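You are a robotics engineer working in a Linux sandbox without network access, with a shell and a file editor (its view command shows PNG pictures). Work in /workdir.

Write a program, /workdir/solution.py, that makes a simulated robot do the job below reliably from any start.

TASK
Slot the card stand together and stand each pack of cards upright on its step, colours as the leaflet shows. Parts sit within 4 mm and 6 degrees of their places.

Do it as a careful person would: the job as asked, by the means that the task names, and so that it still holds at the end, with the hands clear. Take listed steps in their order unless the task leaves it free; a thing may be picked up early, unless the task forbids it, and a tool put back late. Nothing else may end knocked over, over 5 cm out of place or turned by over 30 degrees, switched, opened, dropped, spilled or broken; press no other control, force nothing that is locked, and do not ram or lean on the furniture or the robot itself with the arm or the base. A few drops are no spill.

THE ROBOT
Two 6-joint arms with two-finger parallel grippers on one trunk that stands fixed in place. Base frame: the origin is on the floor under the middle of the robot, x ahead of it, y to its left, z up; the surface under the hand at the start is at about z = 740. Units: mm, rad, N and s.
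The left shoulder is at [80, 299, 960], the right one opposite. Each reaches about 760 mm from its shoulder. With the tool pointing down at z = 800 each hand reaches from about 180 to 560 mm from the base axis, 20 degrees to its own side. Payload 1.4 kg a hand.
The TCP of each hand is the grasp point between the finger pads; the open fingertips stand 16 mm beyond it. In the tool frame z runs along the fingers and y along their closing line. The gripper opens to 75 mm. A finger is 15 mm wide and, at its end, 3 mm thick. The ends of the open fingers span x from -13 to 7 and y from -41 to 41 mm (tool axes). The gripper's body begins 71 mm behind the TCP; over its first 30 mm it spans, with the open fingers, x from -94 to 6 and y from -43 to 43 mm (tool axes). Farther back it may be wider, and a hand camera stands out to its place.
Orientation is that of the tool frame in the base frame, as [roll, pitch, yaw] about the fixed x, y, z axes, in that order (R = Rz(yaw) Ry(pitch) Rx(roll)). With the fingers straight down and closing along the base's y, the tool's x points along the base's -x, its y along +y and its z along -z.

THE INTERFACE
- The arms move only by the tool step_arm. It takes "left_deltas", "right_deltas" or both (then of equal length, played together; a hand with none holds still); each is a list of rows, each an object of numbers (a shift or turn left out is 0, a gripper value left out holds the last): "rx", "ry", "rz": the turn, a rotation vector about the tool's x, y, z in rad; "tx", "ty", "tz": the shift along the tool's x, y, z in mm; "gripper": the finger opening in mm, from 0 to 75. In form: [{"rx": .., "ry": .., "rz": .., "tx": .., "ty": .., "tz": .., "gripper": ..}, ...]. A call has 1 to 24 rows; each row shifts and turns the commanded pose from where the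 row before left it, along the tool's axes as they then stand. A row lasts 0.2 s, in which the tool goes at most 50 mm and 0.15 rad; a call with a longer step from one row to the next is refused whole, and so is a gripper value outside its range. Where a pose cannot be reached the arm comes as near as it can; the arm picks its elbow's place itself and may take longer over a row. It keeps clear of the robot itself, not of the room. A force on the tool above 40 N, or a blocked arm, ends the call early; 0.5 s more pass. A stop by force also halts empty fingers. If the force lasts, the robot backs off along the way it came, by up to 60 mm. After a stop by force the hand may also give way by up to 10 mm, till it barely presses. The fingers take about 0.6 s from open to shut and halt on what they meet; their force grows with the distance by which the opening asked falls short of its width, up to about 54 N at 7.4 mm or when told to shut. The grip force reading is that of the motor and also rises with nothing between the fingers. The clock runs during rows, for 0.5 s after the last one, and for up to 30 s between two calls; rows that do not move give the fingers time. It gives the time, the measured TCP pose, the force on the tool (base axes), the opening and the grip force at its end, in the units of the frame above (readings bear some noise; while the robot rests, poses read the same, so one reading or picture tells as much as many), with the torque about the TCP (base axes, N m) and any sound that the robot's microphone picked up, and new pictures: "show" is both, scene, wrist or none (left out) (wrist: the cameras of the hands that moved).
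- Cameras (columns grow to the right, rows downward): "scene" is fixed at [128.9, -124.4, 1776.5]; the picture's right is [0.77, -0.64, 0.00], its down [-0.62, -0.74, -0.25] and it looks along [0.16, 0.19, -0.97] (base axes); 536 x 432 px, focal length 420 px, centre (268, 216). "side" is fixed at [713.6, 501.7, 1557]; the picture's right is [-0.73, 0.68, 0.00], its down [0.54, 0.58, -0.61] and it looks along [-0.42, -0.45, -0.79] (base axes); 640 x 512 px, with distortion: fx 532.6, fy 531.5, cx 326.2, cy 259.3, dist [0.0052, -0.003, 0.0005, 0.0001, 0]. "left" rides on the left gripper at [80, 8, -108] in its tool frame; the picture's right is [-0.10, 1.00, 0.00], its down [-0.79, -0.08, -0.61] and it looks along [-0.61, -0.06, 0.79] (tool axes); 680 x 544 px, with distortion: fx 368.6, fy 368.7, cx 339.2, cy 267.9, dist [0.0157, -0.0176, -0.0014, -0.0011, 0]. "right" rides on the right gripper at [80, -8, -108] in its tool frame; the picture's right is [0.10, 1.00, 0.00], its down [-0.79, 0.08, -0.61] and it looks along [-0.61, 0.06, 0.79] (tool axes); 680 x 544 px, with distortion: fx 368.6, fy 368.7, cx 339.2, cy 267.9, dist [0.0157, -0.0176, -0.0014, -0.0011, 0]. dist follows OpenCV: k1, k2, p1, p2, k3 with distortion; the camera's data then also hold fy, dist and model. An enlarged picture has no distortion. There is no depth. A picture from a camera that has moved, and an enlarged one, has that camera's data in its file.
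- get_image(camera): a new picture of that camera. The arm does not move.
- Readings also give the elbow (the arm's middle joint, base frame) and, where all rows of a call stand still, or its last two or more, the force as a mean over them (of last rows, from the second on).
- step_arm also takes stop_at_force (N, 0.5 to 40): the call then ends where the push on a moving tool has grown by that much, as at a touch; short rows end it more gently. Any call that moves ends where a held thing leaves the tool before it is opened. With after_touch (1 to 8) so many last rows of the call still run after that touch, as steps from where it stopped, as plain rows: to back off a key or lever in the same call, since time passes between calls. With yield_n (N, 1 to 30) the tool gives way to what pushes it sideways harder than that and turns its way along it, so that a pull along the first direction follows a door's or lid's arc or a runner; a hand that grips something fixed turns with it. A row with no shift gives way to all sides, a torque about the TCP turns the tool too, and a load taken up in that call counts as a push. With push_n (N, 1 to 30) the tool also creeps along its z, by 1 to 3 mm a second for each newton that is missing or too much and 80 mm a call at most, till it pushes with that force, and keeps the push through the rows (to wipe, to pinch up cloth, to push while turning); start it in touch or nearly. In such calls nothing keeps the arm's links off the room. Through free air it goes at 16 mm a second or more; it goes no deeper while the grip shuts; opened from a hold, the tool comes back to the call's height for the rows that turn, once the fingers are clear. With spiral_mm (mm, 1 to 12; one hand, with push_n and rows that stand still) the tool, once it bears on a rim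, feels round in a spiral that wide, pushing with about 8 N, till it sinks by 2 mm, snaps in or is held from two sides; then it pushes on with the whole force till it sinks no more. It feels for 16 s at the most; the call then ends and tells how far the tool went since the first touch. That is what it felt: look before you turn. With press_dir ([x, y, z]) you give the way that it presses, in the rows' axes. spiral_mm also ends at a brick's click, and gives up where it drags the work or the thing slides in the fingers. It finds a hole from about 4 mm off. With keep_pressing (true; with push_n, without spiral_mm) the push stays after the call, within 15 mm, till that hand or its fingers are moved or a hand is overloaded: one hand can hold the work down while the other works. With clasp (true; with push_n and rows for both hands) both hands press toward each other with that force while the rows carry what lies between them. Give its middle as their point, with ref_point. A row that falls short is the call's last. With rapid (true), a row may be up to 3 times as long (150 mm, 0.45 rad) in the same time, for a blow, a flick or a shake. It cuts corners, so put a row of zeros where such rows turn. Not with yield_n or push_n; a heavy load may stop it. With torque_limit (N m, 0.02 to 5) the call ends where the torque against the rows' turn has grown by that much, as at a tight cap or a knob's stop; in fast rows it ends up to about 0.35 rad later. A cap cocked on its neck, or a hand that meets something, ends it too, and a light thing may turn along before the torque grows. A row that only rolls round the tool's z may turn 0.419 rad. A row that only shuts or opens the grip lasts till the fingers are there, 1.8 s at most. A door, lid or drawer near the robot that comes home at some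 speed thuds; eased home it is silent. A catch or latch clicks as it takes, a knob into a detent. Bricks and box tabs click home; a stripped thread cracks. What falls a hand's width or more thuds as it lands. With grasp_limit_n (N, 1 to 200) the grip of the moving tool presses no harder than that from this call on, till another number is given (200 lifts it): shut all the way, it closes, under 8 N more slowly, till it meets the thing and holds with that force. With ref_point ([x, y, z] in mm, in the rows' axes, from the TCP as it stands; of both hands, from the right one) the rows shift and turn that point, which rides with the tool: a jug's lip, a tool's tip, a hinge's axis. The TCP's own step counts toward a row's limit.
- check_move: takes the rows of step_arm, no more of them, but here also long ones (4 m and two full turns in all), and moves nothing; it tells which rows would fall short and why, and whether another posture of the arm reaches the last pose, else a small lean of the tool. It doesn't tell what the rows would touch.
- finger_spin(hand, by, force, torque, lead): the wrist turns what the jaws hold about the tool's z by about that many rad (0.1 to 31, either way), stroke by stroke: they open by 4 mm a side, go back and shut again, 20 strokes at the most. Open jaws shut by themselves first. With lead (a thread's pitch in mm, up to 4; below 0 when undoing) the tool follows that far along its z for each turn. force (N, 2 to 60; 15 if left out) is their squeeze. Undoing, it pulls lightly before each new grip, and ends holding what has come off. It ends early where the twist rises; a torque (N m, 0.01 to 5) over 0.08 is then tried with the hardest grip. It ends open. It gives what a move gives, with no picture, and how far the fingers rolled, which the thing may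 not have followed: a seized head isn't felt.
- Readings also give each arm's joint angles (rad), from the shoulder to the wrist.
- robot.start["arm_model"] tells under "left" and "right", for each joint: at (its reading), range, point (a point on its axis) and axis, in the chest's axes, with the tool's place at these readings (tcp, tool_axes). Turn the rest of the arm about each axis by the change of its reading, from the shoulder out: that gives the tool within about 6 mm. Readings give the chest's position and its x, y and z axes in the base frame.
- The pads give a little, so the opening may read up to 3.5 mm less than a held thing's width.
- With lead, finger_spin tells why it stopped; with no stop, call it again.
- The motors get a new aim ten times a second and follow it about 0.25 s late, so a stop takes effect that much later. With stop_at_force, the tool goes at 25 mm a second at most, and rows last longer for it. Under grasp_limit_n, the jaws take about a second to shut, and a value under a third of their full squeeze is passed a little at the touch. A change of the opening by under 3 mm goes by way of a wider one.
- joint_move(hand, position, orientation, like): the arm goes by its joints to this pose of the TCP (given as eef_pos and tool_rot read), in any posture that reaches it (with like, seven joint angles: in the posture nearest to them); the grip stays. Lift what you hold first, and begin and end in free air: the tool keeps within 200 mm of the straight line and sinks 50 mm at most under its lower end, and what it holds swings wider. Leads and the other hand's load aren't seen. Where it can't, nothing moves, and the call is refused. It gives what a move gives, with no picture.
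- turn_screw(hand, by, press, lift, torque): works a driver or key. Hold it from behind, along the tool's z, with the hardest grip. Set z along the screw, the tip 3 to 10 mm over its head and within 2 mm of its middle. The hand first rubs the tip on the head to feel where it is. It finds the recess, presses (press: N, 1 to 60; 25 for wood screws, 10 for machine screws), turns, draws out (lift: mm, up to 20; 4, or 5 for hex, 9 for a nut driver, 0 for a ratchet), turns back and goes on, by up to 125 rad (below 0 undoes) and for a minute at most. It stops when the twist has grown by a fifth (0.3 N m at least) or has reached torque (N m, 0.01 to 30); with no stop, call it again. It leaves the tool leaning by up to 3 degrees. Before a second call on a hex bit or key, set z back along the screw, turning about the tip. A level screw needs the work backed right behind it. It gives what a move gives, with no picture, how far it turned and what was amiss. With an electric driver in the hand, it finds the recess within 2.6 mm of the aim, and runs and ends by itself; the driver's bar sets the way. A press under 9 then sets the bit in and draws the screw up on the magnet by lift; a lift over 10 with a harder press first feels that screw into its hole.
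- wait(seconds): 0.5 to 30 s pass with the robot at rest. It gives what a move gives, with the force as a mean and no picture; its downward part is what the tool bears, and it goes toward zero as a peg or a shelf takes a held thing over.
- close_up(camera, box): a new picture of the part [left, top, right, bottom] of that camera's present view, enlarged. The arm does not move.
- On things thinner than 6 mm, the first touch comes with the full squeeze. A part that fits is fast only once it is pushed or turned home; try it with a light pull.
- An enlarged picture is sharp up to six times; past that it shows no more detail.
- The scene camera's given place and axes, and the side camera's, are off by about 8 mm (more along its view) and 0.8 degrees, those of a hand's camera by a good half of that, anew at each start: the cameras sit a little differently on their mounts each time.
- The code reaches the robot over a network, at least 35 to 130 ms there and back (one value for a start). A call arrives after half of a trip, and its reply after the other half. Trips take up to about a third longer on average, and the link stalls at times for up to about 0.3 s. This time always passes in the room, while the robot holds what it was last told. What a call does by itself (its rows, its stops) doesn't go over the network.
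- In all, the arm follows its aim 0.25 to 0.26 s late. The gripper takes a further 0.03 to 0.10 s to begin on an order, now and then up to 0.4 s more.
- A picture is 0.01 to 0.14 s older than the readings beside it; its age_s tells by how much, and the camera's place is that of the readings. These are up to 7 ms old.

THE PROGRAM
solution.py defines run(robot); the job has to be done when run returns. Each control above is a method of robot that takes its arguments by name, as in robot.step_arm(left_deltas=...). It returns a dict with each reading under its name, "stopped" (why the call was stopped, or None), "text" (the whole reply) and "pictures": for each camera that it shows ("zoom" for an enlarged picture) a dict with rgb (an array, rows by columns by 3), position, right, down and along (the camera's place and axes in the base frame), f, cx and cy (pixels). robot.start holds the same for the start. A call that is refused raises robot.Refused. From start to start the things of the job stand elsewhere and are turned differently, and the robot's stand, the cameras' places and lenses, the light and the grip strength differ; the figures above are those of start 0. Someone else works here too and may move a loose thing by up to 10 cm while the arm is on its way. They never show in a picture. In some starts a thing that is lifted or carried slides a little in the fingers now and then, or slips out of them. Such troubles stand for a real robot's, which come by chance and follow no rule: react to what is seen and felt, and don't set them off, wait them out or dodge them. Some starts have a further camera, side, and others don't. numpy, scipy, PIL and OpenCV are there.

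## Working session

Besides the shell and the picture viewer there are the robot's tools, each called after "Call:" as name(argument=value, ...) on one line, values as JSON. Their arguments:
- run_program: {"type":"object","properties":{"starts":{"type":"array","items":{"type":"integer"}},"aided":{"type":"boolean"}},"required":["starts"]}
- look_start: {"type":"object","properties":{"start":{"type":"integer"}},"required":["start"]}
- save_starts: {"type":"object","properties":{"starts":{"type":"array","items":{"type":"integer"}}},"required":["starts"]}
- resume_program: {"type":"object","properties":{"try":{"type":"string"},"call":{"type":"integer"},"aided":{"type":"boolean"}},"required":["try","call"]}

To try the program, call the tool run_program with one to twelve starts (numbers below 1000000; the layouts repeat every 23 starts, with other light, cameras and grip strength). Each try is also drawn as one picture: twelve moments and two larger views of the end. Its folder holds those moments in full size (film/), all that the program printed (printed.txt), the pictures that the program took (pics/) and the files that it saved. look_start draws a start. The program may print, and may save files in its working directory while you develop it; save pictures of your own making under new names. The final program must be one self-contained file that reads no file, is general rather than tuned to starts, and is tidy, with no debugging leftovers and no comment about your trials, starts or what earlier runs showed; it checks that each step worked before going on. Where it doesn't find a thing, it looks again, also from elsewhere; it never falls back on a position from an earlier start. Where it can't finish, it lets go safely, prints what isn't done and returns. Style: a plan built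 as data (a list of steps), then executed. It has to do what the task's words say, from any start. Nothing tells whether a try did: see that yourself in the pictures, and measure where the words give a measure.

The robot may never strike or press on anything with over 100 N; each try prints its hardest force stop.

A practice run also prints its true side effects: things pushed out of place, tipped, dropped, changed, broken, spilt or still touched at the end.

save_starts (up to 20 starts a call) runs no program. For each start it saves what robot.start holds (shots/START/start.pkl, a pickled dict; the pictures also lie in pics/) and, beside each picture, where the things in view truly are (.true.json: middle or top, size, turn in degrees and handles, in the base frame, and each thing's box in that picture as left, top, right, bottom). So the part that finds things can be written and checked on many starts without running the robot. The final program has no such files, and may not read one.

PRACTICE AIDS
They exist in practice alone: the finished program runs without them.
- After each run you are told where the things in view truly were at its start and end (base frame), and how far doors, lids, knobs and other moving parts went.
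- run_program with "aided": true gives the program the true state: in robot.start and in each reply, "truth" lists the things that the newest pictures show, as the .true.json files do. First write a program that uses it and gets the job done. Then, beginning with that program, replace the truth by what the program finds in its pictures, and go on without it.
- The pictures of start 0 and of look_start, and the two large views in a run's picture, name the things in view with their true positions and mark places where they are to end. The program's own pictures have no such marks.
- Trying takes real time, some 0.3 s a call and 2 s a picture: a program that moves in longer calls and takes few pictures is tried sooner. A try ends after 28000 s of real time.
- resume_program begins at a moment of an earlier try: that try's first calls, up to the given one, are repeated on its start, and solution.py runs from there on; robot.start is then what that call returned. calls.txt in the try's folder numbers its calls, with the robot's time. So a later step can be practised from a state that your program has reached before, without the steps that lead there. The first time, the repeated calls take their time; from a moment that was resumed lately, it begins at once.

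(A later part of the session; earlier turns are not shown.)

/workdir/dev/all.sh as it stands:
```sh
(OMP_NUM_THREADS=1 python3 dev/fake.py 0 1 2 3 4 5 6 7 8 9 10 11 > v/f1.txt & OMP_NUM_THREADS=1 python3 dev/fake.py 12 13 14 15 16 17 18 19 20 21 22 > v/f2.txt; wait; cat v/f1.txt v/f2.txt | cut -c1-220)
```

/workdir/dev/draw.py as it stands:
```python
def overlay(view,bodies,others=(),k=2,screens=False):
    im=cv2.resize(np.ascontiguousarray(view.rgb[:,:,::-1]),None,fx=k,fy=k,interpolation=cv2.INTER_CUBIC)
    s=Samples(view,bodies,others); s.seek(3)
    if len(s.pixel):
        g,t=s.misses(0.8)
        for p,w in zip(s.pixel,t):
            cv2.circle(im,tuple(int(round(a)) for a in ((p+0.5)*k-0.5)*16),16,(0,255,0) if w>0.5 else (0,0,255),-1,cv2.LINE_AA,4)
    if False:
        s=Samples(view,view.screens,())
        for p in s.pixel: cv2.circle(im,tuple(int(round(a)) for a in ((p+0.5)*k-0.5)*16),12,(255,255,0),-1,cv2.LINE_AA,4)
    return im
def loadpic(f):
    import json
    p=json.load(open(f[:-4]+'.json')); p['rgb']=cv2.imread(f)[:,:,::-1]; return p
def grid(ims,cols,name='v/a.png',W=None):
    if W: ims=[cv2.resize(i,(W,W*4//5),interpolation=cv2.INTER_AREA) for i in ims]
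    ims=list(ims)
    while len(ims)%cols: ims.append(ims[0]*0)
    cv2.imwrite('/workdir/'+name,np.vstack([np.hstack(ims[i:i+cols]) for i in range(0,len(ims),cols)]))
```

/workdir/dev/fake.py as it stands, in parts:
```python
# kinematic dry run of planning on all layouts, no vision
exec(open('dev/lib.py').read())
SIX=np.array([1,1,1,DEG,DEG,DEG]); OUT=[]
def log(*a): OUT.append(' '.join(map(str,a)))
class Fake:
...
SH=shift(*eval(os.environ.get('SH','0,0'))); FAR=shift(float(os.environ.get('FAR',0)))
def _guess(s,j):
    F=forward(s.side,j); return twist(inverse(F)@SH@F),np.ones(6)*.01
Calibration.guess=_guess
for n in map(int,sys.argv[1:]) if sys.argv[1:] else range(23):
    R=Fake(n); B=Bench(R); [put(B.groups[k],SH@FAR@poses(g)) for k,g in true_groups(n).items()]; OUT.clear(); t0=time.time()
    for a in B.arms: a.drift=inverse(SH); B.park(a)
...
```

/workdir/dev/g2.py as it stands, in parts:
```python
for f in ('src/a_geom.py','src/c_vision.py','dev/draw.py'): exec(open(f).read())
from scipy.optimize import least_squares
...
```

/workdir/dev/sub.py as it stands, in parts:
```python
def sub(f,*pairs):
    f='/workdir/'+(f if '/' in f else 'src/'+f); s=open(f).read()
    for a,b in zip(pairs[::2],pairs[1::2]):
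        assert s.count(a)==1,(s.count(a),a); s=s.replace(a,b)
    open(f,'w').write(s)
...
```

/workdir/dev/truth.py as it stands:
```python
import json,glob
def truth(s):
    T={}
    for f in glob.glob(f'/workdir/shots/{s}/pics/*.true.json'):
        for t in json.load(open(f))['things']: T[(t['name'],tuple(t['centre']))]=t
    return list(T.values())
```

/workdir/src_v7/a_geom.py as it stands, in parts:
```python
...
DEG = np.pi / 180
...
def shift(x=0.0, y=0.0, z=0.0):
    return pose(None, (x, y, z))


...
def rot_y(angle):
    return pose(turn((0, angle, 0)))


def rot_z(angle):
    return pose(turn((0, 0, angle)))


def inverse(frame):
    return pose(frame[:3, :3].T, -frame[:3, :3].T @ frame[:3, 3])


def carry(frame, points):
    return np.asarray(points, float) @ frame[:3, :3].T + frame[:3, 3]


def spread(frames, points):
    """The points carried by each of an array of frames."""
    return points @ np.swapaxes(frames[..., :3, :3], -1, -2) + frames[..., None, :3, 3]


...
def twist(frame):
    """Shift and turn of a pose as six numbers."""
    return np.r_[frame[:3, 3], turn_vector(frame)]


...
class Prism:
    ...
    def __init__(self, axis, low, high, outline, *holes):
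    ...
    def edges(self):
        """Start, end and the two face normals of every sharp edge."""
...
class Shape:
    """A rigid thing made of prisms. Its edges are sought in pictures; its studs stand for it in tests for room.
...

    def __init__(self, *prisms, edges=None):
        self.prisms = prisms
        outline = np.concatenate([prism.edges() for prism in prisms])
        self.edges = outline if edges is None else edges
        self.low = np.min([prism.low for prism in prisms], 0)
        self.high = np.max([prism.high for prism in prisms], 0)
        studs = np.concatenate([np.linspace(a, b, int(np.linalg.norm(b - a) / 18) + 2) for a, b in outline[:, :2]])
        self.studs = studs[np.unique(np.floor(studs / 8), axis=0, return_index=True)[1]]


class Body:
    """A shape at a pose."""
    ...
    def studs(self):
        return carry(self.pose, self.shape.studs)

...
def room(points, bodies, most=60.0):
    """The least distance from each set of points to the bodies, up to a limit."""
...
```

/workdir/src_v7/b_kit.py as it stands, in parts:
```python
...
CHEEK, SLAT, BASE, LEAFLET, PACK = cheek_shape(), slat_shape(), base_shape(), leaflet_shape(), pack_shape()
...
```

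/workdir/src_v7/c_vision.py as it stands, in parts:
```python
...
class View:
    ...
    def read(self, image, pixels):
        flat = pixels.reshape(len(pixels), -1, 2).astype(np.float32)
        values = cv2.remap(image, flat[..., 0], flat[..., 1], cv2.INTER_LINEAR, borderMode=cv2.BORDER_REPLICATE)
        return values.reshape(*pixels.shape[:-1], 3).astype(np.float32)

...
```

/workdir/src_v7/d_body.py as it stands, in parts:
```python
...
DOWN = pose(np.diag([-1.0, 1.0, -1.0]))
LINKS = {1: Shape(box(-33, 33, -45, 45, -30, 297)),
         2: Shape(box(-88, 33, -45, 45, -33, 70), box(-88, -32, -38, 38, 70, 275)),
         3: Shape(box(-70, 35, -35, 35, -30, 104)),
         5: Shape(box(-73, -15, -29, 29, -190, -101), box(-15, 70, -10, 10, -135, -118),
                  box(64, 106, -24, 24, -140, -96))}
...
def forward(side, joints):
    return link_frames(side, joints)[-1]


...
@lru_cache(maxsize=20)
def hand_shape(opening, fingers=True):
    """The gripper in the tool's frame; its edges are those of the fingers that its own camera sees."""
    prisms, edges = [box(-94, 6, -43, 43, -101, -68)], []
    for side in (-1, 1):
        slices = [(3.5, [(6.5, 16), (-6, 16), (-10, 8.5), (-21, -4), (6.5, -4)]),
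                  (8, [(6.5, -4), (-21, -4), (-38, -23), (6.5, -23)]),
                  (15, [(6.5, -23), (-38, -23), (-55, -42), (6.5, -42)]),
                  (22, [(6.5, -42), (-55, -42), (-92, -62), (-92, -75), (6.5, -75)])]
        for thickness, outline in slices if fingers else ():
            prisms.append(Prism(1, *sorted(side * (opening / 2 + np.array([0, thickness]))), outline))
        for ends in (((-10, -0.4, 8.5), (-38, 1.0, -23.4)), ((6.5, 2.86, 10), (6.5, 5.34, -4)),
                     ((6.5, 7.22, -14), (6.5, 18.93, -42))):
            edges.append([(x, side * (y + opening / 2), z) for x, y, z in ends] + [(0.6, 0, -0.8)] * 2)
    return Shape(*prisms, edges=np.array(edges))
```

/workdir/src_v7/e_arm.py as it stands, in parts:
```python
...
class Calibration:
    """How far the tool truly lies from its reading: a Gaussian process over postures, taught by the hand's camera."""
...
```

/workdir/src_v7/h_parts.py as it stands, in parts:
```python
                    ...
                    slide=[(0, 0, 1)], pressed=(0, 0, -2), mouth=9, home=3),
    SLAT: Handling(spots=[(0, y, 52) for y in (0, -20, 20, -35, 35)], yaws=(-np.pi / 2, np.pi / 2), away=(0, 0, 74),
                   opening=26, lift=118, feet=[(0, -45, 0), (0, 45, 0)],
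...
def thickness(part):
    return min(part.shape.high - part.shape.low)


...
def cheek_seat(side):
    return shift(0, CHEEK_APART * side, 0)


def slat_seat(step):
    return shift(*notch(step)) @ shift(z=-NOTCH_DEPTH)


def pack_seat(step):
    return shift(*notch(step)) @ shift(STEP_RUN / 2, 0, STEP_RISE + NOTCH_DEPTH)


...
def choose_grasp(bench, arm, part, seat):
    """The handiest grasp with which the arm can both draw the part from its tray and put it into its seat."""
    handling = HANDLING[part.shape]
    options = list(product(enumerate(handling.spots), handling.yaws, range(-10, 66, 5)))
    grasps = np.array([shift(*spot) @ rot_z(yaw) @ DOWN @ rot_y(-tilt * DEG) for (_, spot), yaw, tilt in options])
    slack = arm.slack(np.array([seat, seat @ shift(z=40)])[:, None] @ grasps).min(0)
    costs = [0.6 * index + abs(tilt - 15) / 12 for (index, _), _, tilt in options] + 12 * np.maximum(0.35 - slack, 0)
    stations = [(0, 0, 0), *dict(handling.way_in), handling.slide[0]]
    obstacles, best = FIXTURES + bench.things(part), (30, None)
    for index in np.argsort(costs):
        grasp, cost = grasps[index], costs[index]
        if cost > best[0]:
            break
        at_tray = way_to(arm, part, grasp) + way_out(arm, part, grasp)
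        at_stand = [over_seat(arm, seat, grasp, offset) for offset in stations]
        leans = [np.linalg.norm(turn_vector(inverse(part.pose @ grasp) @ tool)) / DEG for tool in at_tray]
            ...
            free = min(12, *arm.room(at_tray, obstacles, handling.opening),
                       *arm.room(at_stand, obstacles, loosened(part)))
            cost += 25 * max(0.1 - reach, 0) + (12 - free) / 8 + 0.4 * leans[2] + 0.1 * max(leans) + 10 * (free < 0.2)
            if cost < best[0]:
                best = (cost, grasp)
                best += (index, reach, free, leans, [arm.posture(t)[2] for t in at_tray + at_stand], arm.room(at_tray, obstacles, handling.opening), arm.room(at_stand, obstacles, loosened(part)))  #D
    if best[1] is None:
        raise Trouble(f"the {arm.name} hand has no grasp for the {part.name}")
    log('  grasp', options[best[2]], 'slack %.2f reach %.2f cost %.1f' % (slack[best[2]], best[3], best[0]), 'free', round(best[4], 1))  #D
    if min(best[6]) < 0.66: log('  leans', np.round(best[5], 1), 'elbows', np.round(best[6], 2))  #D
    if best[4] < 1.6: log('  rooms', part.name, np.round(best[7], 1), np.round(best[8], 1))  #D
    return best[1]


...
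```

```bash
cd /workdir && awk '/STEP slot in slat 1/,/STEP slot in slat 3/' runs/036_start120/log.txt | grep -v -E "shot|travel" | cut -c1-170 | head -70; ls runs/035_start120/pics | wc -l; ls runs/035_start120/pics | sed -n 100,112p; sed -n 170,215p runs/035_start120/calls.txt | cut -c1-160
```

```text
[128 265s 332s] STEP slot in slat 1
[128 265s 335s]   grasp ((1, (0, -20, 52)), -1.5707963267948966, -10) slack 0.42 reach 0.05 cost 5.4 free 0.6
[128 265s 335s]   rooms slat [32.5 20.7  3.2  9.  18.  60. ] [ 0.6 53.  35.8 21.4 14.1]
[130 272s 342s]    located left moved [ 0.76  5.74 -2.18 -1.09 -0.42 -0.03] prior [6.04 6.99 5.09 1.55 1.38 1.01] [0.91 0.99]
[132 280s 348s]    settle left 2.26 sag [ 3.57 -1.18  4.39 -2.17  2.74  4.43]
[133 280s 350s]    located left moved [ 1.07 -0.39  0.37 -0.08  0.08 -0.23] prior [3.93 3.97 2.85 0.69 0.71 0.74] [0.9  0.92]
[135 289s 357s]    settle left 1.32 sag [ 4.97 -0.63  3.74 -3.25  3.2   6.4 ]
[136 290s 359s]   gripped 5.2 q [ 0.03  0.18  2.48  0.4  -0.12  2.02]
[139 298s 371s]    viewpoint right 220 27 346 13
[141 300s 375s]    located right moved [ 0.57  0.98 -0.79  0.06  0.12 -0.42] prior [5.16 5.21 3.82 1.04 1.05 0.93] [0.93]
[143 304s 382s]    hold moved [ 1.38  1.16 -1.84  0.18  0.18 -0.25] base [360.18  77.49] 0.94
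[143 304s 382s]   watch [-7.73  2.92 91.02 -0.34  0.17 -0.14] F [-1.8  1.8 -0.4]
[145 312s 392s]    settle left 1.32 sag [ 3.68  0.32  7.12 -3.9   5.41  3.56]
[146 312s 393s]    hold moved [-0.02  0.31 -0.78  0.06 -0.09 -0.08] base [360.61  77.91] 0.92
[146 312s 393s]   watch [-7.8  -0.44 64.41  0.08 -0.4   0.13] F [ 0.   0.4 -0.1]
[148 319s 401s]    settle left 2.77 sag [ 2.4  -1.13  3.48 -2.74  0.61  3.26]
[149 325s 407s]    settle left 2.88 sag [  1.21  -3.21  14.06 -12.51   1.94   3.78]
[150 330s 414s]    settle left 0.91 sag [  0.93  -2.27  13.07 -11.46   2.47   2.44]
[151 330s 415s]    hold moved [ 1.35  1.03 -0.06 -0.1  -0.01  0.05] base [361.23  78.63] 0.85
[151 330s 415s]   watch [-4.1   0.09 34.71 -0.01  0.12  0.3 ] F [ 1.  -2.1 -0.7]
[155 338s 429s]    hold moved [ 0.05  0.71  0.67  0.19 -0.14  0.  ] base [361.29  78.72] 0.85
[155 338s 429s]   watch [ 0.82  0.1   6.08 -0.11 -0.11  0.28] F [-0.7 -0.4 -1. ]
[157 342s 437s]    hold moved [-0.12  0.93  0.9   0.1   0.   -0.12] base [361.72  78.91] 0.88
[157 342s 437s]   watch [ 0.33 -0.04  4.1  -0.28  0.03 -0.13] F [ 1.2 -0.9  4.6]
[159 346s 445s]    hold moved [ 0.04  0.15  0.82 -0.04 -0.21 -0.06] base [361.91  79.15] 1.02
[159 346s 445s]   watch [ 0.02 -0.29  4.38 -0.2  -0.03 -0.03] F [-1.5  1.4  4.6]
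[161 351s 454s]    hold moved [ 1.36  1.26  1.27 -0.21 -0.34  0.15] base [362.28  79.73] 1.18
[161 351s 454s]   watch [-0.81 -0.9   5.02 -0.43 -0.39  0.12] F [-0.2  2.3 10.3]
[163 359s 463s]    settle left 1.39 sag [ 1.81 -2.03 10.83 -9.87  2.85  1.9 ]
[164 359s 465s]    hold moved [-1.39 -2.64 -3.62  0.04  0.64 -0.07] base [361.78  79.33] 0.97
[164 359s 465s]   watch [-4.15 -2.78 32.26 -0.04  0.63  0.35] F [-0.1  0.2 -0.6]
[165 365s 471s]    settle left 2.5 sag [-0.06 -6.02 10.8  -8.77  2.    1.88]
[166 371s 478s]    settle left 1.59 sag [-0.76 -4.74 11.34 -8.65  2.06  1.28]
[167 371s 479s]    hold moved [ 1.08  0.65  0.13 -0.04 -0.    0.09] base [361.85  79.47] 0.93
[167 371s 479s]   watch [-3.97  0.9  34.14  0.15  0.13  0.11] F [-0.1  1.3 -1.3]
[171 379s 494s]    hold moved [-0.31 -0.14  0.26 -0.01 -0.12 -0.04] base [361.89  79.53] 0.92
[171 379s 494s]   watch [ 0.8   0.77  4.06 -0.03  0.09  0.19] F [-1.9  1.7  1. ]
[173 383s 501s]    hold moved [-0.07  1.38  0.94  0.19  0.04  0.02] base [362.05  79.56] 0.94
[173 383s 501s]   watch [ 0.77  0.32  3.9  -0.36 -0.2   0.15] F [-0.9 -0.8  4.1]
[175 387s 508s]    hold moved [ 0.14  0.61  0.87  0.12 -0.11 -0.1 ] base [362.26  79.66] 1.0
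[175 387s 508s]   watch [ 0.39  0.2   4.22 -0.13 -0.23  0.28] F [-1.   1.4  5.8]
[177 392s 518s]    hold moved [ 0.25  0.68  0.23 -0.01  0.02 -0.12] base [362.29  79.75] 1.22
[177 392s 518s]   watch [ 0.23 -0.19  4.16 -0.26  0.01  0.09] F [ 1.5 -1.2 11.4]
[184 403s 534s]   watch [-0.2   0.04  0.2   0.01 -0.03  0.02] F [-1.1  0.7 -0.4]
[184 403s 534s] STEP slot in slat 2
[184 403s 537s]   grasp ((1, (0, -20, 52)), -1.5707963267948966, -5) slack 0.39 reach 0.06 cost 4.6 free 0.7
[184 403s 537s]   rooms slat [32.7 20.8  6.7  9.1 19.3 60. ] [ 0.7 51.8 35.4 13.3  5.5]
[186 411s 544s]    located left moved [-0.2   1.05  0.35 -0.25  0.12  0.  ] prior [3.73 3.95 3.13 0.76 0.73 0.69] [0.88 0.89]
[188 418s 549s]    settle left 1.09 sag [ 0.09 -5.16  9.27 -3.71  1.78  2.35]
[189 418s 551s]    located left moved [ 1.06 -0.26 -0.06 -0.01 -0.06 -0.06] prior [3.22 3.3  2.48 0.58 0.57 0.61] [0.85 0.85]
[191 427s 557s]    settle left 0.69 sag [ 0.89 -4.73  9.16 -4.35  2.3   3.25]
[192 428s 559s]   gripped 5.0 q [ 0.02  0.31  2.27  0.52 -0.04  2.  ]
[195 436s 570s]    viewpoint right 219 28 350 -1
[197 438s 573s]    located right moved [-1.34  0.69 -0.85 -0.1  -0.32  0.01] prior [3.79 3.72 2.87 0.71 0.74 0.79] [0.93]
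[199 443s 581s]    hold moved [ 1.74  1.42 -1.97  0.58  0.14  0.05] base [361.4  77.6] 1.1
[199 443s 581s]   watch [-2.6  -0.23 94.53 -0.82 -0.26  0.02] F [-0.4  1.  -0.3]
[201 450s 590s]    settle left 1.63 sag [ 1.39 -2.98  8.43 -1.98  3.93  0.3 ]
[202 450s 592s]    hold moved [-0.5  -1.89 -0.58 -0.18  0.05 -0.18] base [361.43  77.06] 1.08
[202 450s 592s]   watch [-6.53 -1.29 66.37 -0.17 -0.19  0.24] F [-0.8 -0.2 -1.5]
[204 458s 602s]    settle left 4.15 sag [  2.17 -11.23   7.11  -5.75   3.27  -0.87]
[205 463s 608s]    settle left 2.81 sag [ 2.03 -7.28  8.83 -6.65  3.89  1.85]
[206 468s 615s]    settle left 1.05 sag [ 2.31 -7.98  9.28 -6.09  3.6   1.02]
[207 468s 616s]    hold moved [-0.05 -1.23  0.47 -0.12  0.01 -0.08] base [361.42  76.26] 1.01
[207 468s 616s]   watch [-4.23  0.32 36.02 -0.06 -0.01  0.16] F [-0.5  1.8 -0.7]
[211 476s 630s]    hold moved [-0.48  0.46  0.11  0.03  0.18 -0.11] base [361.31  75.84] 1.17
[211 476s 630s]   watch [-0.09  0.66  2.8   0.44  0.69 -0.11] F [-0.2 -0.4  0.2]
[213 480s 639s]    hold moved [ 0.39  0.63  0.39 -0.   -0.05  0.02] base [361.64  75.63] 1.39
[213 480s 639s]   watch [-0.29 -1.09  1.   -0.08  0.23 -0.21] F [-1.3 -0.1  2.7]
[220 492s 653s]   watch [ 0.24 -0.18 -0.06 -0.08  0.08 -0.08] F [-1.8  2.  -0.8]
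[220 492s 653s] STEP slot in slat 3
526
153_zoom.png
157_zoom.json
157_zoom.png
159_zoom.json
159_zoom.png
164_zoom.json
164_zoom.png
166_zoom.json
166_zoom.png
168_zoom.json
168_zoom.png
176_zoom.json
176_zoom.png
170 386.2 s step_arm
171 386.4 s close_up
172 390.0 s step_arm
173 390.1 s close_up
174 394.0 s step_arm
175 394.1 s close_up
176 398.8 s step_arm
177 398.9 s close_up
178 404.6 s step_arm
179 407.6 s step_arm
180 412.8 s step_arm
181 412.9 s close_up
182 418.3 s step_arm
183 418.4 s close_up
184 421.5 s step_arm
185 423.5 s step_arm
186 426.4 s step_arm
187 426.5 s close_up
188 430.1 s step_arm
189 430.2 s close_up
190 434.2 s step_arm
191 434.3 s close_up
192 439.2 s step_arm
193 439.3 s close_up
194 445.0 s step_arm
195 448.0 s step_arm
196 448.1 s close_up
197 453.5 s step_arm
198 453.6 s close_up
199 456.7 s step_arm
200 458.8 s step_arm
201 461.6 s step_arm
202 461.7 s close_up
203 465.4 s step_arm
204 465.5 s close_up
205 469.4 s step_arm
206 469.5 s close_up
207 474.4 s step_arm
208 474.5 s close_up
209 480.1 s step_arm
210 483.1 s step_arm
211 488.4 s step_arm
212 488.5 s close_up
213 494.2 s step_arm
214 494.3 s close_up
215 499.8 s step_arm
```

```bash
cd /workdir && python3 - <<'E'
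exec(open('dev/lib.py').read())
cheeks=[Body('c',CHEEK,cheek_seat(s)) for s in(-1,1)]
H=hand_shape(6); print(len(H.studs),[len(LINKS[k].studs) for k in(2,3,5)])
o=np.concatenate([p.edges() for p in H.prisms]); dense=np.concatenate([np.linspace(a,b,int(np.linalg.norm(b-a))+2) for a,b in o[:,:2]])
for yaw in(-np.pi/2,np.pi/2):
 for y in(0,-20,20,-35,35):
  print(round(yaw,1),y,[(t,round(float(room(carry(T,H.studs),cheeks)),1),round(float(room(carry(T,dense),cheeks)),1)) for t in (-20,-10,-5,0,10,15,25,35,45,55) for T in [slat_seat(0)@shift(0,y,52)@rot_z(yaw)@DOWN@rot_y(-t*DEG)]])
E
python3 - <<'E'
import cv2,numpy as np
ims=[cv2.resize(cv2.imread('/workdir/runs/035_start120/pics/%d_zoom.png'%k),(600,480)) for k in (176,192) if cv2.imread('/workdir/runs/035_start120/pics/%d_zoom.png'%k) is not None]
cv2.imwrite('/workdir/v/b.png',np.hstack(ims))
E
```

```text
190 [151, 68, 108]
-1.6 0 [(-20, 3.0, 0.2), (-10, 6.0, 5.9), (-5, 6.3, 5.9), (0, 7.1, 6.0), (10, 11.1, 10.6), (15, 13.9, 13.9), (25, 10.1, 10.1), (35, 2.0, 2.0), (45, 4.1, 2.0), (55, 2.5, 0.0)]
-1.6 -20 [(-20, 0.9, 0.0), (-10, 0.6, 0.0), (-5, 0.8, 0.7), (0, 2.2, 2.1), (10, 5.8, 4.6), (15, 7.4, 5.6), (25, 9.3, 7.4), (35, 7.9, 7.9), (45, 3.5, 2.2), (55, 3.5, 2.0)]
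-1.6 20 [(-20, 0.0, 0.0), (-10, 3.8, 3.8), (-5, 9.6, 9.4), (0, 14.9, 14.8), (10, 12.6, 12.3), (15, 10.3, 10.1), (25, 6.5, 6.5), (35, 3.1, 3.1), (45, 5.9, 2.5), (55, 3.8, 3.1)]
-1.6 -35 [(-20, 0.0, 0.0), (-10, 0.2, 0.0), (-5, 0.2, 0.0), (0, 0.2, 0.0), (10, 0.2, 0.0), (15, 0.2, 0.0), (25, 0.2, 0.0), (35, 0.3, 0.0), (45, 0.4, 0.0), (55, 0.2, 0.0)]
-1.6 35 [(-20, 0.0, 0.0), (-10, 0.2, 0.0), (-5, 0.2, 0.0), (0, 0.6, 0.5), (10, 0.7, 0.1), (15, 0.2, 0.0), (25, 0.0, 0.0), (35, 0.0, 0.0), (45, 0.0, 0.0), (55, 0.0, 0.0)]
1.6 0 [(-20, 3.0, 0.2), (-10, 6.0, 5.9), (-5, 6.3, 5.9), (0, 7.1, 6.0), (10, 11.1, 10.6), (15, 13.9, 13.9), (25, 10.1, 10.1), (35, 2.0, 2.0), (45, 4.1, 2.0), (55, 2.5, 0.0)]
1.6 -20 [(-20, 0.0, 0.0), (-10, 3.8, 3.8), (-5, 9.6, 9.4), (0, 14.9, 14.8), (10, 12.6, 12.3), (15, 10.3, 10.1), (25, 6.5, 6.5), (35, 3.1, 3.1), (45, 5.9, 2.5), (55, 3.8, 3.1)]
1.6 20 [(-20, 0.9, 0.0), (-10, 0.6, 0.0), (-5, 0.8, 0.7), (0, 2.2, 2.1), (10, 5.8, 4.6), (15, 7.4, 5.6), (25, 9.3, 7.4), (35, 7.9, 7.9), (45, 3.5, 2.2), (55, 3.5, 2.0)]
1.6 -35 [(-20, 0.0, 0.0), (-10, 0.0, 0.0), (-5, 0.0, 0.0), (0, 0.5, 0.5), (10, 0.7, 0.1), (15, 0.2, 0.0), (25, 0.0, 0.0), (35, 0.0, 0.0), (45, 0.0, 0.0), (55, 0.0, 0.0)]
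1.6 35 [(-20, 0.0, 0.0), (-10, 0.0, 0.0), (-5, 0.0, 0.0), (0, 0.0, 0.0), (10, 0.0, 0.0), (15, 0.0, 0.0), (25, 0.0, 0.0), (35, 0.1, 0.0), (45, 0.1, 0.0), (55, 0.0, 0.0)][ WARN:0@0.031] global loadsave.cpp:275 findDecoder imread_('/workdir/runs/035_start120/pics/192_zoom.png'): can't open/read file: check file path/integrity
```

View /workdir/v/b.png

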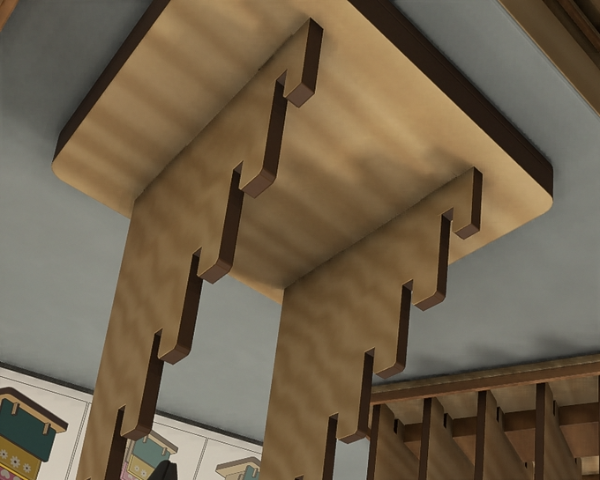

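```bash
cd /workdir && python3 - <<'E'
exec(open('dev/sub.py').read())
sub('a_geom.py',"def __init__(self, *prisms, edges=None):","def __init__(self, *prisms, edges=None, pitch=18):",
"""int(np.linalg.norm(b - a) / 18) + 2) for a, b in outline[:, :2]])
        self.studs = studs[np.unique(np.floor(studs / 8), axis=0, return_index=True)[1]]""",
"""int(np.linalg.norm(b - a) / pitch) + 2) for a, b in outline[:, :2]])
        self.studs = studs[np.unique(np.floor(2.25 * studs / pitch), axis=0, return_index=True)[1]]""")
sub('d_body.py',"def hand_shape(opening, fingers=True):","def hand_shape(opening, fingers=True, pitch=18):",
"return Shape(*prisms, edges=np.array(edges))","return Shape(*prisms, edges=np.array(edges), pitch=pitch)")
E
python3 - <<'E'
exec(open('/workdir/dev/lib.py').read())
cheeks=[Body('c',CHEEK,cheek_seat(s)) for s in(-1,1)]
slats=[Body('s',SLAT,slat_seat(k)) for k in range(6)]
packs=[Body('s',PACK,pack_seat(k)@shift(1.5)) for k in range(5)]
H=hand_shape(6,pitch=3); print(len(H.studs))
for k in (0,2,4,5):
 for y in(0,-10,10,-20,20):
  print('slat',k,y,[(t,round(float(room(carry(T,H.studs),cheeks+slats[:k])),1)) for t in (-20,-15,-10,-5,0,10,15,25,35,40,45,50,55) for T in [slat_seat(k)@shift(0,y,52)@rot_z(-np.pi/2)@DOWN@rot_y(-t*DEG)]])
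H=hand_shape(12,pitch=3)
for k in (0,2,4):
 for y in(0,-15,15,-30,30):
  print('pack',k,y,[(t,round(float(room(carry(T,H.studs),cheeks+slats+packs[:k])),1)) for t in (-20,-15,-10,-5,0,10,15,25,35,40,45,50,55) for T in [pack_seat(k)@shift(0,y,75)@rot_z(np.pi/2)@DOWN@rot_y(-t*DEG)]])
E
```

```text
1143
slat 0 0 [(-20, 0.2), (-15, 3.0), (-10, 5.9), (-5, 5.9), (0, 6.3), (10, 10.7), (15, 13.9), (25, 10.1), (35, 2.0), (40, 2.0), (45, 2.0), (50, 0.0), (55, 0.0)]
slat 0 -10 [(-20, 0.9), (-15, 2.7), (-10, 5.2), (-5, 5.9), (0, 5.9), (10, 7.0), (15, 8.3), (25, 13.7), (35, 6.7), (40, 2.0), (45, 2.0), (50, 2.0), (55, 0.8)]
slat 0 10 [(-20, 0.0), (-15, 0.5), (-10, 4.3), (-5, 7.3), (0, 10.2), (10, 17.9), (15, 14.1), (25, 6.4), (35, 3.8), (40, 0.6), (45, 0.0), (50, 0.0), (55, 0.0)]
slat 0 -20 [(-20, 0.0), (-15, 0.0), (-10, 0.0), (-5, 0.8), (0, 2.2), (10, 4.7), (15, 5.7), (25, 7.4), (35, 7.9), (40, 7.1), (45, 2.5), (50, 2.0), (55, 2.0)]
slat 0 20 [(-20, 0.0), (-15, 0.0), (-10, 3.8), (-5, 9.6), (0, 14.8), (10, 12.3), (15, 10.2), (25, 6.6), (35, 3.1), (40, 2.7), (45, 2.5), (50, 2.9), (55, 3.3)]
slat 2 0 [(-20, 0.2), (-15, 3.0), (-10, 6.1), (-5, 6.2), (0, 6.5), (10, 7.0), (15, 7.0), (25, 7.0), (35, 2.2), (40, 2.2), (45, 2.2), (50, 0.0), (55, 0.0)]
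slat 2 -10 [(-20, 0.9), (-15, 2.7), (-10, 5.2), (-5, 6.2), (0, 6.2), (10, 7.0), (15, 7.0), (25, 7.0), (35, 6.7), (40, 2.2), (45, 2.2), (50, 2.2), (55, 0.8)]
slat 2 10 [(-20, 0.0), (-15, 0.5), (-10, 4.3), (-5, 7.0), (0, 7.0), (10, 7.0), (15, 7.0), (25, 6.5), (35, 3.8), (40, 0.6), (45, 0.0), (50, 0.0), (55, 0.0)]
slat 2 -20 [(-20, 0.0), (-15, 0.0), (-10, 0.0), (-5, 0.8), (0, 2.2), (10, 4.7), (15, 5.7), (25, 7.0), (35, 7.0), (40, 7.0), (45, 2.7), (50, 2.2), (55, 1.9)]
slat 2 20 [(-20, 0.0), (-15, 0.0), (-10, 4.1), (-5, 7.0), (0, 7.0), (10, 7.0), (15, 7.0), (25, 6.8), (35, 3.1), (40, 2.7), (45, 2.7), (50, 2.9), (55, 1.9)]
slat 4 0 [(-20, 2.6), (-15, 6.4), (-10, 7.0), (-5, 7.0), (0, 7.0), (10, 7.0), (15, 7.0), (25, 7.0), (35, 7.0), (40, 7.0), (45, 5.7), (50, 3.8), (55, 1.9)]
slat 4 -10 [(-20, 0.9), (-15, 2.7), (-10, 5.2), (-5, 7.0), (0, 7.0), (10, 7.0), (15, 7.0), (25, 7.0), (35, 7.0), (40, 7.0), (45, 5.7), (50, 3.8), (55, 1.9)]
slat 4 10 [(-20, 2.6), (-15, 6.4), (-10, 7.0), (-5, 7.0), (0, 7.0), (10, 7.0), (15, 7.0), (25, 7.0), (35, 7.0), (40, 7.0), (45, 5.7), (50, 3.8), (55, 1.9)]
slat 4 -20 [(-20, 0.0), (-15, 0.0), (-10, 0.0), (-5, 0.8), (0, 2.2), (10, 4.7), (15, 5.7), (25, 7.0), (35, 7.0), (40, 7.0), (45, 5.7), (50, 3.8), (55, 1.9)]
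slat 4 20 [(-20, 2.6), (-15, 6.4), (-10, 7.0), (-5, 7.0), (0, 7.0), (10, 7.0), (15, 7.0), (25, 7.0), (35, 7.0), (40, 7.0), (45, 5.7), (50, 3.8), (55, 1.9)]
slat 5 0 [(-20, 2.6), (-15, 6.4), (-10, 7.0), (-5, 7.0), (0, 7.0), (10, 7.0), (15, 7.0), (25, 7.0), (35, 7.0), (40, 7.0), (45, 5.7), (50, 3.8), (55, 1.9)]
slat 5 -10 [(-20, 2.6), (-15, 6.4), (-10, 7.0), (-5, 7.0), (0, 7.0), (10, 7.0), (15, 7.0), (25, 7.0), (35, 7.0), (40, 7.0), (45, 5.7), (50, 3.8), (55, 1.9)]
slat 5 10 [(-20, 2.6), (-15, 6.4), (-10, 7.0), (-5, 7.0), (0, 7.0), (10, 7.0), (15, 7.0), (25, 7.0), (35, 7.0), (40, 7.0), (45, 5.7), (50, 3.8), (55, 1.9)]
slat 5 -20 [(-20, 2.6), (-15, 6.4), (-10, 7.0), (-5, 7.0), (0, 7.0), (10, 7.0), (15, 7.0), (25, 7.0), (35, 7.0), (40, 7.0), (45, 5.7), (50, 3.8), (55, 1.9)]
slat 5 20 [(-20, 2.6), (-15, 6.4), (-10, 7.0), (-5, 7.0), (0, 7.0), (10, 7.0), (15, 7.0), (25, 7.0), (35, 7.0), (40, 7.0), (45, 5.7), (50, 3.8), (55, 1.9)]
pack 0 0 [(-20, 1.9), (-15, 2.0), (-10, 2.2), (-5, 2.5), (0, 3.0), (10, 2.1), (15, 1.9), (25, 1.8), (35, 2.2), (40, 2.6), (45, 3.1), (50, 3.7), (55, 4.5)]
pack 0 -15 [(-20, 1.9), (-15, 2.0), (-10, 2.2), (-5, 2.5), (0, 3.0), (10, 2.1), (15, 1.9), (25, 1.8), (35, 2.2), (40, 2.6), (45, 3.1), (50, 3.7), (55, 4.5)]
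pack 0 15 [(-20, 1.9), (-15, 2.0), (-10, 2.2), (-5, 2.5), (0, 3.0), (10, 2.1), (15, 1.9), (25, 1.8), (35, 2.2), (40, 2.6), (45, 3.1), (50, 3.7), (55, 4.5)]
pack 0 -30 [(-20, 1.9), (-15, 2.0), (-10, 2.2), (-5, 2.5), (0, 3.0), (10, 2.1), (15, 1.9), (25, 1.8), (35, 2.2), (40, 2.6), (45, 3.1), (50, 3.7), (55, 4.5)]
pack 0 30 [(-20, 1.9), (-15, 2.0), (-10, 2.2), (-5, 2.5), (0, 3.0), (10, 2.1), (15, 1.9), (25, 1.8), (35, 2.2), (40, 2.6), (45, 3.1), (50, 3.7), (55, 4.5)]
pack 2 0 [(-20, 1.9), (-15, 2.0), (-10, 2.2), (-5, 2.5), (0, 3.0), (10, 2.1), (15, 1.9), (25, 1.8), (35, 2.2), (40, 2.6), (45, 3.1), (50, 3.7), (55, 4.0)]
pack 2 -15 [(-20, 1.9), (-15, 2.0), (-10, 2.2), (-5, 2.5), (0, 3.0), (10, 2.1), (15, 1.9), (25, 1.8), (35, 2.2), (40, 2.6), (45, 3.1), (50, 3.7), (55, 4.0)]
pack 2 15 [(-20, 1.9), (-15, 2.0), (-10, 2.2), (-5, 2.5), (0, 3.0), (10, 2.1), (15, 1.9), (25, 1.8), (35, 2.2), (40, 2.6), (45, 3.1), (50, 3.7), (55, 4.0)]
pack 2 -30 [(-20, 1.9), (-15, 2.0), (-10, 2.2), (-5, 2.5), (0, 3.0), (10, 2.1), (15, 1.9), (25, 1.8), (35, 2.2), (40, 2.6), (45, 3.1), (50, 3.7), (55, 4.0)]
pack 2 30 [(-20, 1.9), (-15, 2.0), (-10, 2.2), (-5, 2.5), (0, 3.0), (10, 2.1), (15, 1.9), (25, 1.8), (35, 2.2), (40, 2.6), (45, 3.1), (50, 3.7), (55, 4.0)]
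pack 4 0 [(-20, 1.9), (-15, 2.0), (-10, 2.2), (-5, 2.5), (0, 3.0), (10, 2.1), (15, 1.9), (25, 1.8), (35, 2.2), (40, 2.6), (45, 3.1), (50, 3.7), (55, 4.0)]
pack 4 -15 [(-20, 1.9), (-15, 2.0), (-10, 2.2), (-5, 2.5), (0, 3.0), (10, 2.1), (15, 1.9), (25, 1.8), (35, 2.2), (40, 2.6), (45, 3.1), (50, 3.7), (55, 4.0)]
pack 4 15 [(-20, 1.9), (-15, 2.0), (-10, 2.2), (-5, 2.5), (0, 3.0), (10, 2.1), (15, 1.9), (25, 1.8), (35, 2.2), (40, 2.6), (45, 3.1), (50, 3.7), (55, 4.0)]
pack 4 -30 [(-20, 1.9), (-15, 2.0), (-10, 2.2), (-5, 2.5), (0, 3.0), (10, 2.1), (15, 1.9), (25, 1.8), (35, 2.2), (40, 2.6), (45, 3.1), (50, 3.7), (55, 4.0)]
pack 4 30 [(-20, 1.9), (-15, 2.0), (-10, 2.2), (-5, 2.5), (0, 3.0), (10, 2.1), (15, 1.9), (25, 1.8), (35, 2.2), (40, 2.6), (45, 3.1), (50, 3.7), (55, 4.0)]
```

```bash
cd /workdir && python3 - <<'E'
exec(open('dev/sub.py').read())
sub('h_parts.py',"for y in (0, -20, 20, -35, 35)","for y in (0, -10, 10, -20, 20)","range(-10, 66, 5)","range(-15, 66, 5)",
"""    stations = [(0, 0, 0), *dict""","""    gaps = room(spread(seat @ grasps, hand_shape(thickness(part), pitch=3).studs), bench.stand)
    costs += np.interp(gaps, (1.0, 1.6, 5.0), (30, 1, 0))
    stations = [(0, 0, 0), *dict""",
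"'free', round(best[4], 1))  #D","'free', round(best[4], 1))  #D\n    if gaps[best[2]] < 5 and part.shape is not PACK: log('  rooms gap', part.name, options[best[2]], round(gaps[best[2]], 1))  #D")
E
SH=10,5 FAR=3 bash dev/all.sh
```

```text
0 16s rows 3910 basemoves 2 0/15 0/15 0/15 0/15 0/15 0/15 0/15 0/25 0/15 0/20 0/25 0/35 0/40 min slack/reach/free [0.34, 0.11, 1.7] cost 4.0 maxchecks 91
1 20s rows 4000 basemoves 2 0/15 0/15 0/15 0/15 0/15 0/20 0/25 0/35 0/15 0/15 0/30 0/35 0/45 min slack/reach/free [0.25, 0.06, 0.5] cost 9.1 maxchecks 86
        rooms pack [33.  25.4  0.5  5.8 15.4 60. ] [ 1.9 60.  45.6 28.2]
2 19s rows 4148 basemoves 2 0/15 0/15 0/15 0/15 0/15 0/15 0/20 0/30 0/15 0/15 0/25 0/35 0/40 min slack/reach/free [0.34, 0.08, 1.8] cost 4.9 maxchecks 103
3 18s rows 3802 basemoves 1 0/15 0/15 0/15 0/15 0/15 0/20 0/30 0/40 0/15 0/15 0/30 0/40 0/45 min slack/reach/free [0.29, 0.06, 0.5] cost 8.5 maxchecks 95
        rooms pack [33.  25.7  0.5  6.5 15.9 60. ] [ 1.9 60.  45.6 28.2]
4 17s rows 3862 basemoves 1 0/15 0/15 0/15 0/15 0/15 0/20 0/30 0/40 0/20 0/25 0/30 0/40 0/55 min slack/reach/free [0.34, 0.08, 0.9] cost 6.9 maxchecks 131
        rooms pack [33.2 25.6  0.9  8.7 15.9 60. ] [ 1.8 60.  45.5 28.1]
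5 29s rows 3818 basemoves 1 0/15 0/15 1/-10 0/-10 0/0 0/5 0/15 0/15 0/15 0/20 0/30 0/35 0/40 min slack/reach/free [0.17, 0.01, 1.7] cost 5.7 maxchecks 116
6 20s rows 3739 basemoves 1 0/15 0/15 0/15 0/15 0/15 0/15 0/20 0/30 0/15 0/15 0/20 0/30 0/40 min slack/reach/free [0.35, 0.06, 1.7] cost 4.0 maxchecks 115
7 21s rows 3925 basemoves 1 0/15 0/15 0/15 0/15 0/15 0/20 0/30 0/35 0/15 0/15 0/20 0/30 0/45 min slack/reach/free [0.33, 0.06, 1.7] cost 5.9 maxchecks 133
8 21s rows 3863 basemoves 1 0/15 0/15 0/15 0/15 0/15 0/20 0/30 0/35 0/15 0/20 0/30 0/40 0/45 min slack/reach/free [0.32, 0.07, 1.7] cost 6.1 maxchecks 74
9 22s rows 3862 basemoves 1 0/15 0/15 0/15 0/15 0/15 0/20 0/30 0/35 0/15 0/20 0/30 0/40 0/45 min slack/reach/free [0.3, 0.07, 1.7] cost 6.2 maxchecks 105
10 24s rows 4099 basemoves 2 0/15 0/20 0/15 0/15 0/20 0/30 0/40 0/45 0/15 0/15 0/25 0/40 0/45 min slack/reach/free [0.27, 0.05, 0.9] cost 8.6 maxchecks 162
        rooms pack [33.  25.7  0.9  6.5 15.9 60. ] [ 1.9 60.  45.6 28.2]
11 19s rows 3734 basemoves 1 0/15 0/15 0/15 0/15 0/15 0/15 0/20 0/25 0/15 0/15 0/20 0/30 0/40 min slack/reach/free [0.32, 0.11, 1.7] cost 4.0 maxchecks 173
12 17s rows 3945 basemoves 1 0/15 0/15 0/15 0/15 0/15 0/15 0/25 0/30 0/15 0/15 0/25 0/30 0/40 min slack/reach/free [0.35, 0.07, 1.8] cost 5.3 maxchecks 99
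13 18s rows 4000 basemoves 1 0/15 0/20 0/15 0/15 0/20 0/25 0/35 0/45 0/15 0/15 0/25 0/30 0/30 min slack/reach/free [0.03, 0.06, 1.8] cost 9.4 maxchecks 89
14 17s rows 3719 basemoves 1 0/15 0/15 0/15 0/15 0/15 0/15 0/20 0/25 0/15 0/15 0/25 0/30 0/40 min slack/reach/free [0.3, 0.07, 1.8] cost 4.0 maxchecks 90
15 17s rows 3955 basemoves 1 0/15 0/15 0/15 0/15 0/20 0/25 0/35 0/45 0/10 0/15 0/25 0/35 0/45 min slack/reach/free [0.34, 0.06, 1.8] cost 6.7 maxchecks 101
16 17s rows 4109 basemoves 2 0/15 0/15 0/15 0/15 0/15 0/15 0/20 0/30 0/15 0/15 0/25 0/30 0/40 min slack/reach/free [0.36, 0.06, 1.8] cost 4.0 maxchecks 106
17 22s rows 3774 basemoves 1 0/15 0/15 0/15 0/15 0/15 0/20 0/30 0/40 0/15 0/30 0/30 0/40 0/45 min slack/reach/free [0.33, 0.07, 1.1] cost 7.2 maxchecks 109
        rooms pack [33.2 25.1  1.1  8.8 15.4 60. ] [ 1.9 60.  45.6 28.2]
18 20s rows 4142 basemoves 2 0/15 0/15 0/15 0/15 0/15 0/15 0/25 0/30 0/15 0/15 0/20 0/30 0/40 min slack/reach/free [0.34, 0.07, 1.7] cost 4.9 maxchecks 69
19 23s rows 3819 basemoves 1 0/15 0/15 0/15 0/15 0/15 0/20 0/25 0/35 0/15 0/15 0/30 0/35 0/45 min slack/reach/free [0.27, 0.06, 1.8] cost 7.7 maxchecks 79
20 21s rows 4084 basemoves 2 0/15 0/15 0/15 0/15 0/15 0/15 0/20 0/30 0/15 0/15 0/20 0/30 0/40 min slack/reach/free [0.34, 0.06, 1.7] cost 4.0 maxchecks 69
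21 20s rows 3944 basemoves 2 0/15 0/15 0/15 0/15 0/15 0/15 0/15 0/25 0/15 0/20 0/25 0/30 0/40 min slack/reach/free [0.34, 0.11, 1.7] cost 4.0 maxchecks 95
22 25s rows 3719 basemoves 1 0/15 0/15 0/15 0/15 0/15 0/15 0/20 0/30 0/15 0/15 0/20 0/30 0/40 min slack/reach/free [0.34, 0.06, 1.7] cost 5.1 maxchecks 218
```

```bash
cd /workdir && python3 - <<'E'
s=open('dev/fake.py').read()
s=s.replace("return twist(inverse(F)@SH@F),","return twist(inverse(F)@SH@forward(s.side,j+OFF[s.side>0])),")
s=s.replace("    R=Fake(n); B=","    OFF=np.array([eval(os.environ.get('OFF','0,0,0,0,0,0'))]*2) if 'RND' not in os.environ else np.random.default_rng(n+100*int(os.environ['RND'])).normal(size=(2,6))*Calibration.JOINT_OFFSETS*1.2; OFF={False:OFF[0],True:OFF[1]}\n    R=Fake(n); B=")
open('dev/fake.py','w').write(s)
E
(OFF=0,0,0,0,0,0.1 python3 dev/fake.py 5 16 19 & OFF=0,0,0,0,0,-0.1 python3 dev/fake.py 5 16 19 | sed 's/^/neg /'; wait)
```

```text
5 35s rows 3819 basemoves 1 0/15 0/15 0/-10 0/0 0/5 0/10 0/15 0/20 0/15 0/20 0/30 0/35 0/40 min slack/reach/free [0.25, 0.06, 1.7] cost 4.0 maxchecks 140
16 34s rows 4156 basemoves 2 0/15 0/15 0/15 0/15 0/15 0/15 0/20 0/30 0/15 0/15 0/25 0/30 0/40 min slack/reach/free [0.36, 0.06, 1.8] cost 4.0 maxchecks 109
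19 34s rows 3844 basemoves 1 0/15 0/15 0/15 0/15 0/15 0/20 0/25 0/35 0/15 0/20 0/30 0/35 0/40 min slack/reach/free [0.24, 0.07, 0.9] cost 7.4 maxchecks 85
        rooms pack [33.2 26.   0.9  8.7 17.  60. ] [ 1.7 60.  45.5 28.1]
neg 5 50s rows 3917 basemoves 1 0/15 0/15 1/-15 1/-10 0/-5 1/5 1/10 1/15 0/15 0/20 0/30 0/35 0/40 min slack/reach/free [0.16, -0.03, 1.7] cost 8.3 maxchecks 154
neg         rooms gap slat ((1, (0, -10, 52)), -1.5707963267948966, -15) 2.7
neg 16 36s rows 4145 basemoves 2 0/15 0/15 0/10 0/15 0/15 0/15 0/20 0/25 0/15 0/15 0/25 0/30 0/40 min slack/reach/free [0.29, 0.06, 1.8] cost 4.0 maxchecks 90
neg 19 29s rows 3826 basemoves 1 0/15 0/15 0/15 0/15 0/15 0/20 0/25 0/35 0/15 0/20 0/30 0/35 0/45 min slack/reach/free [0.31, 0.07, 0.9] cost 7.1 maxchecks 92
neg         rooms pack [33.2 26.   0.9  8.7 17.  60. ] [ 1.7 60.  45.5 28.1]
```

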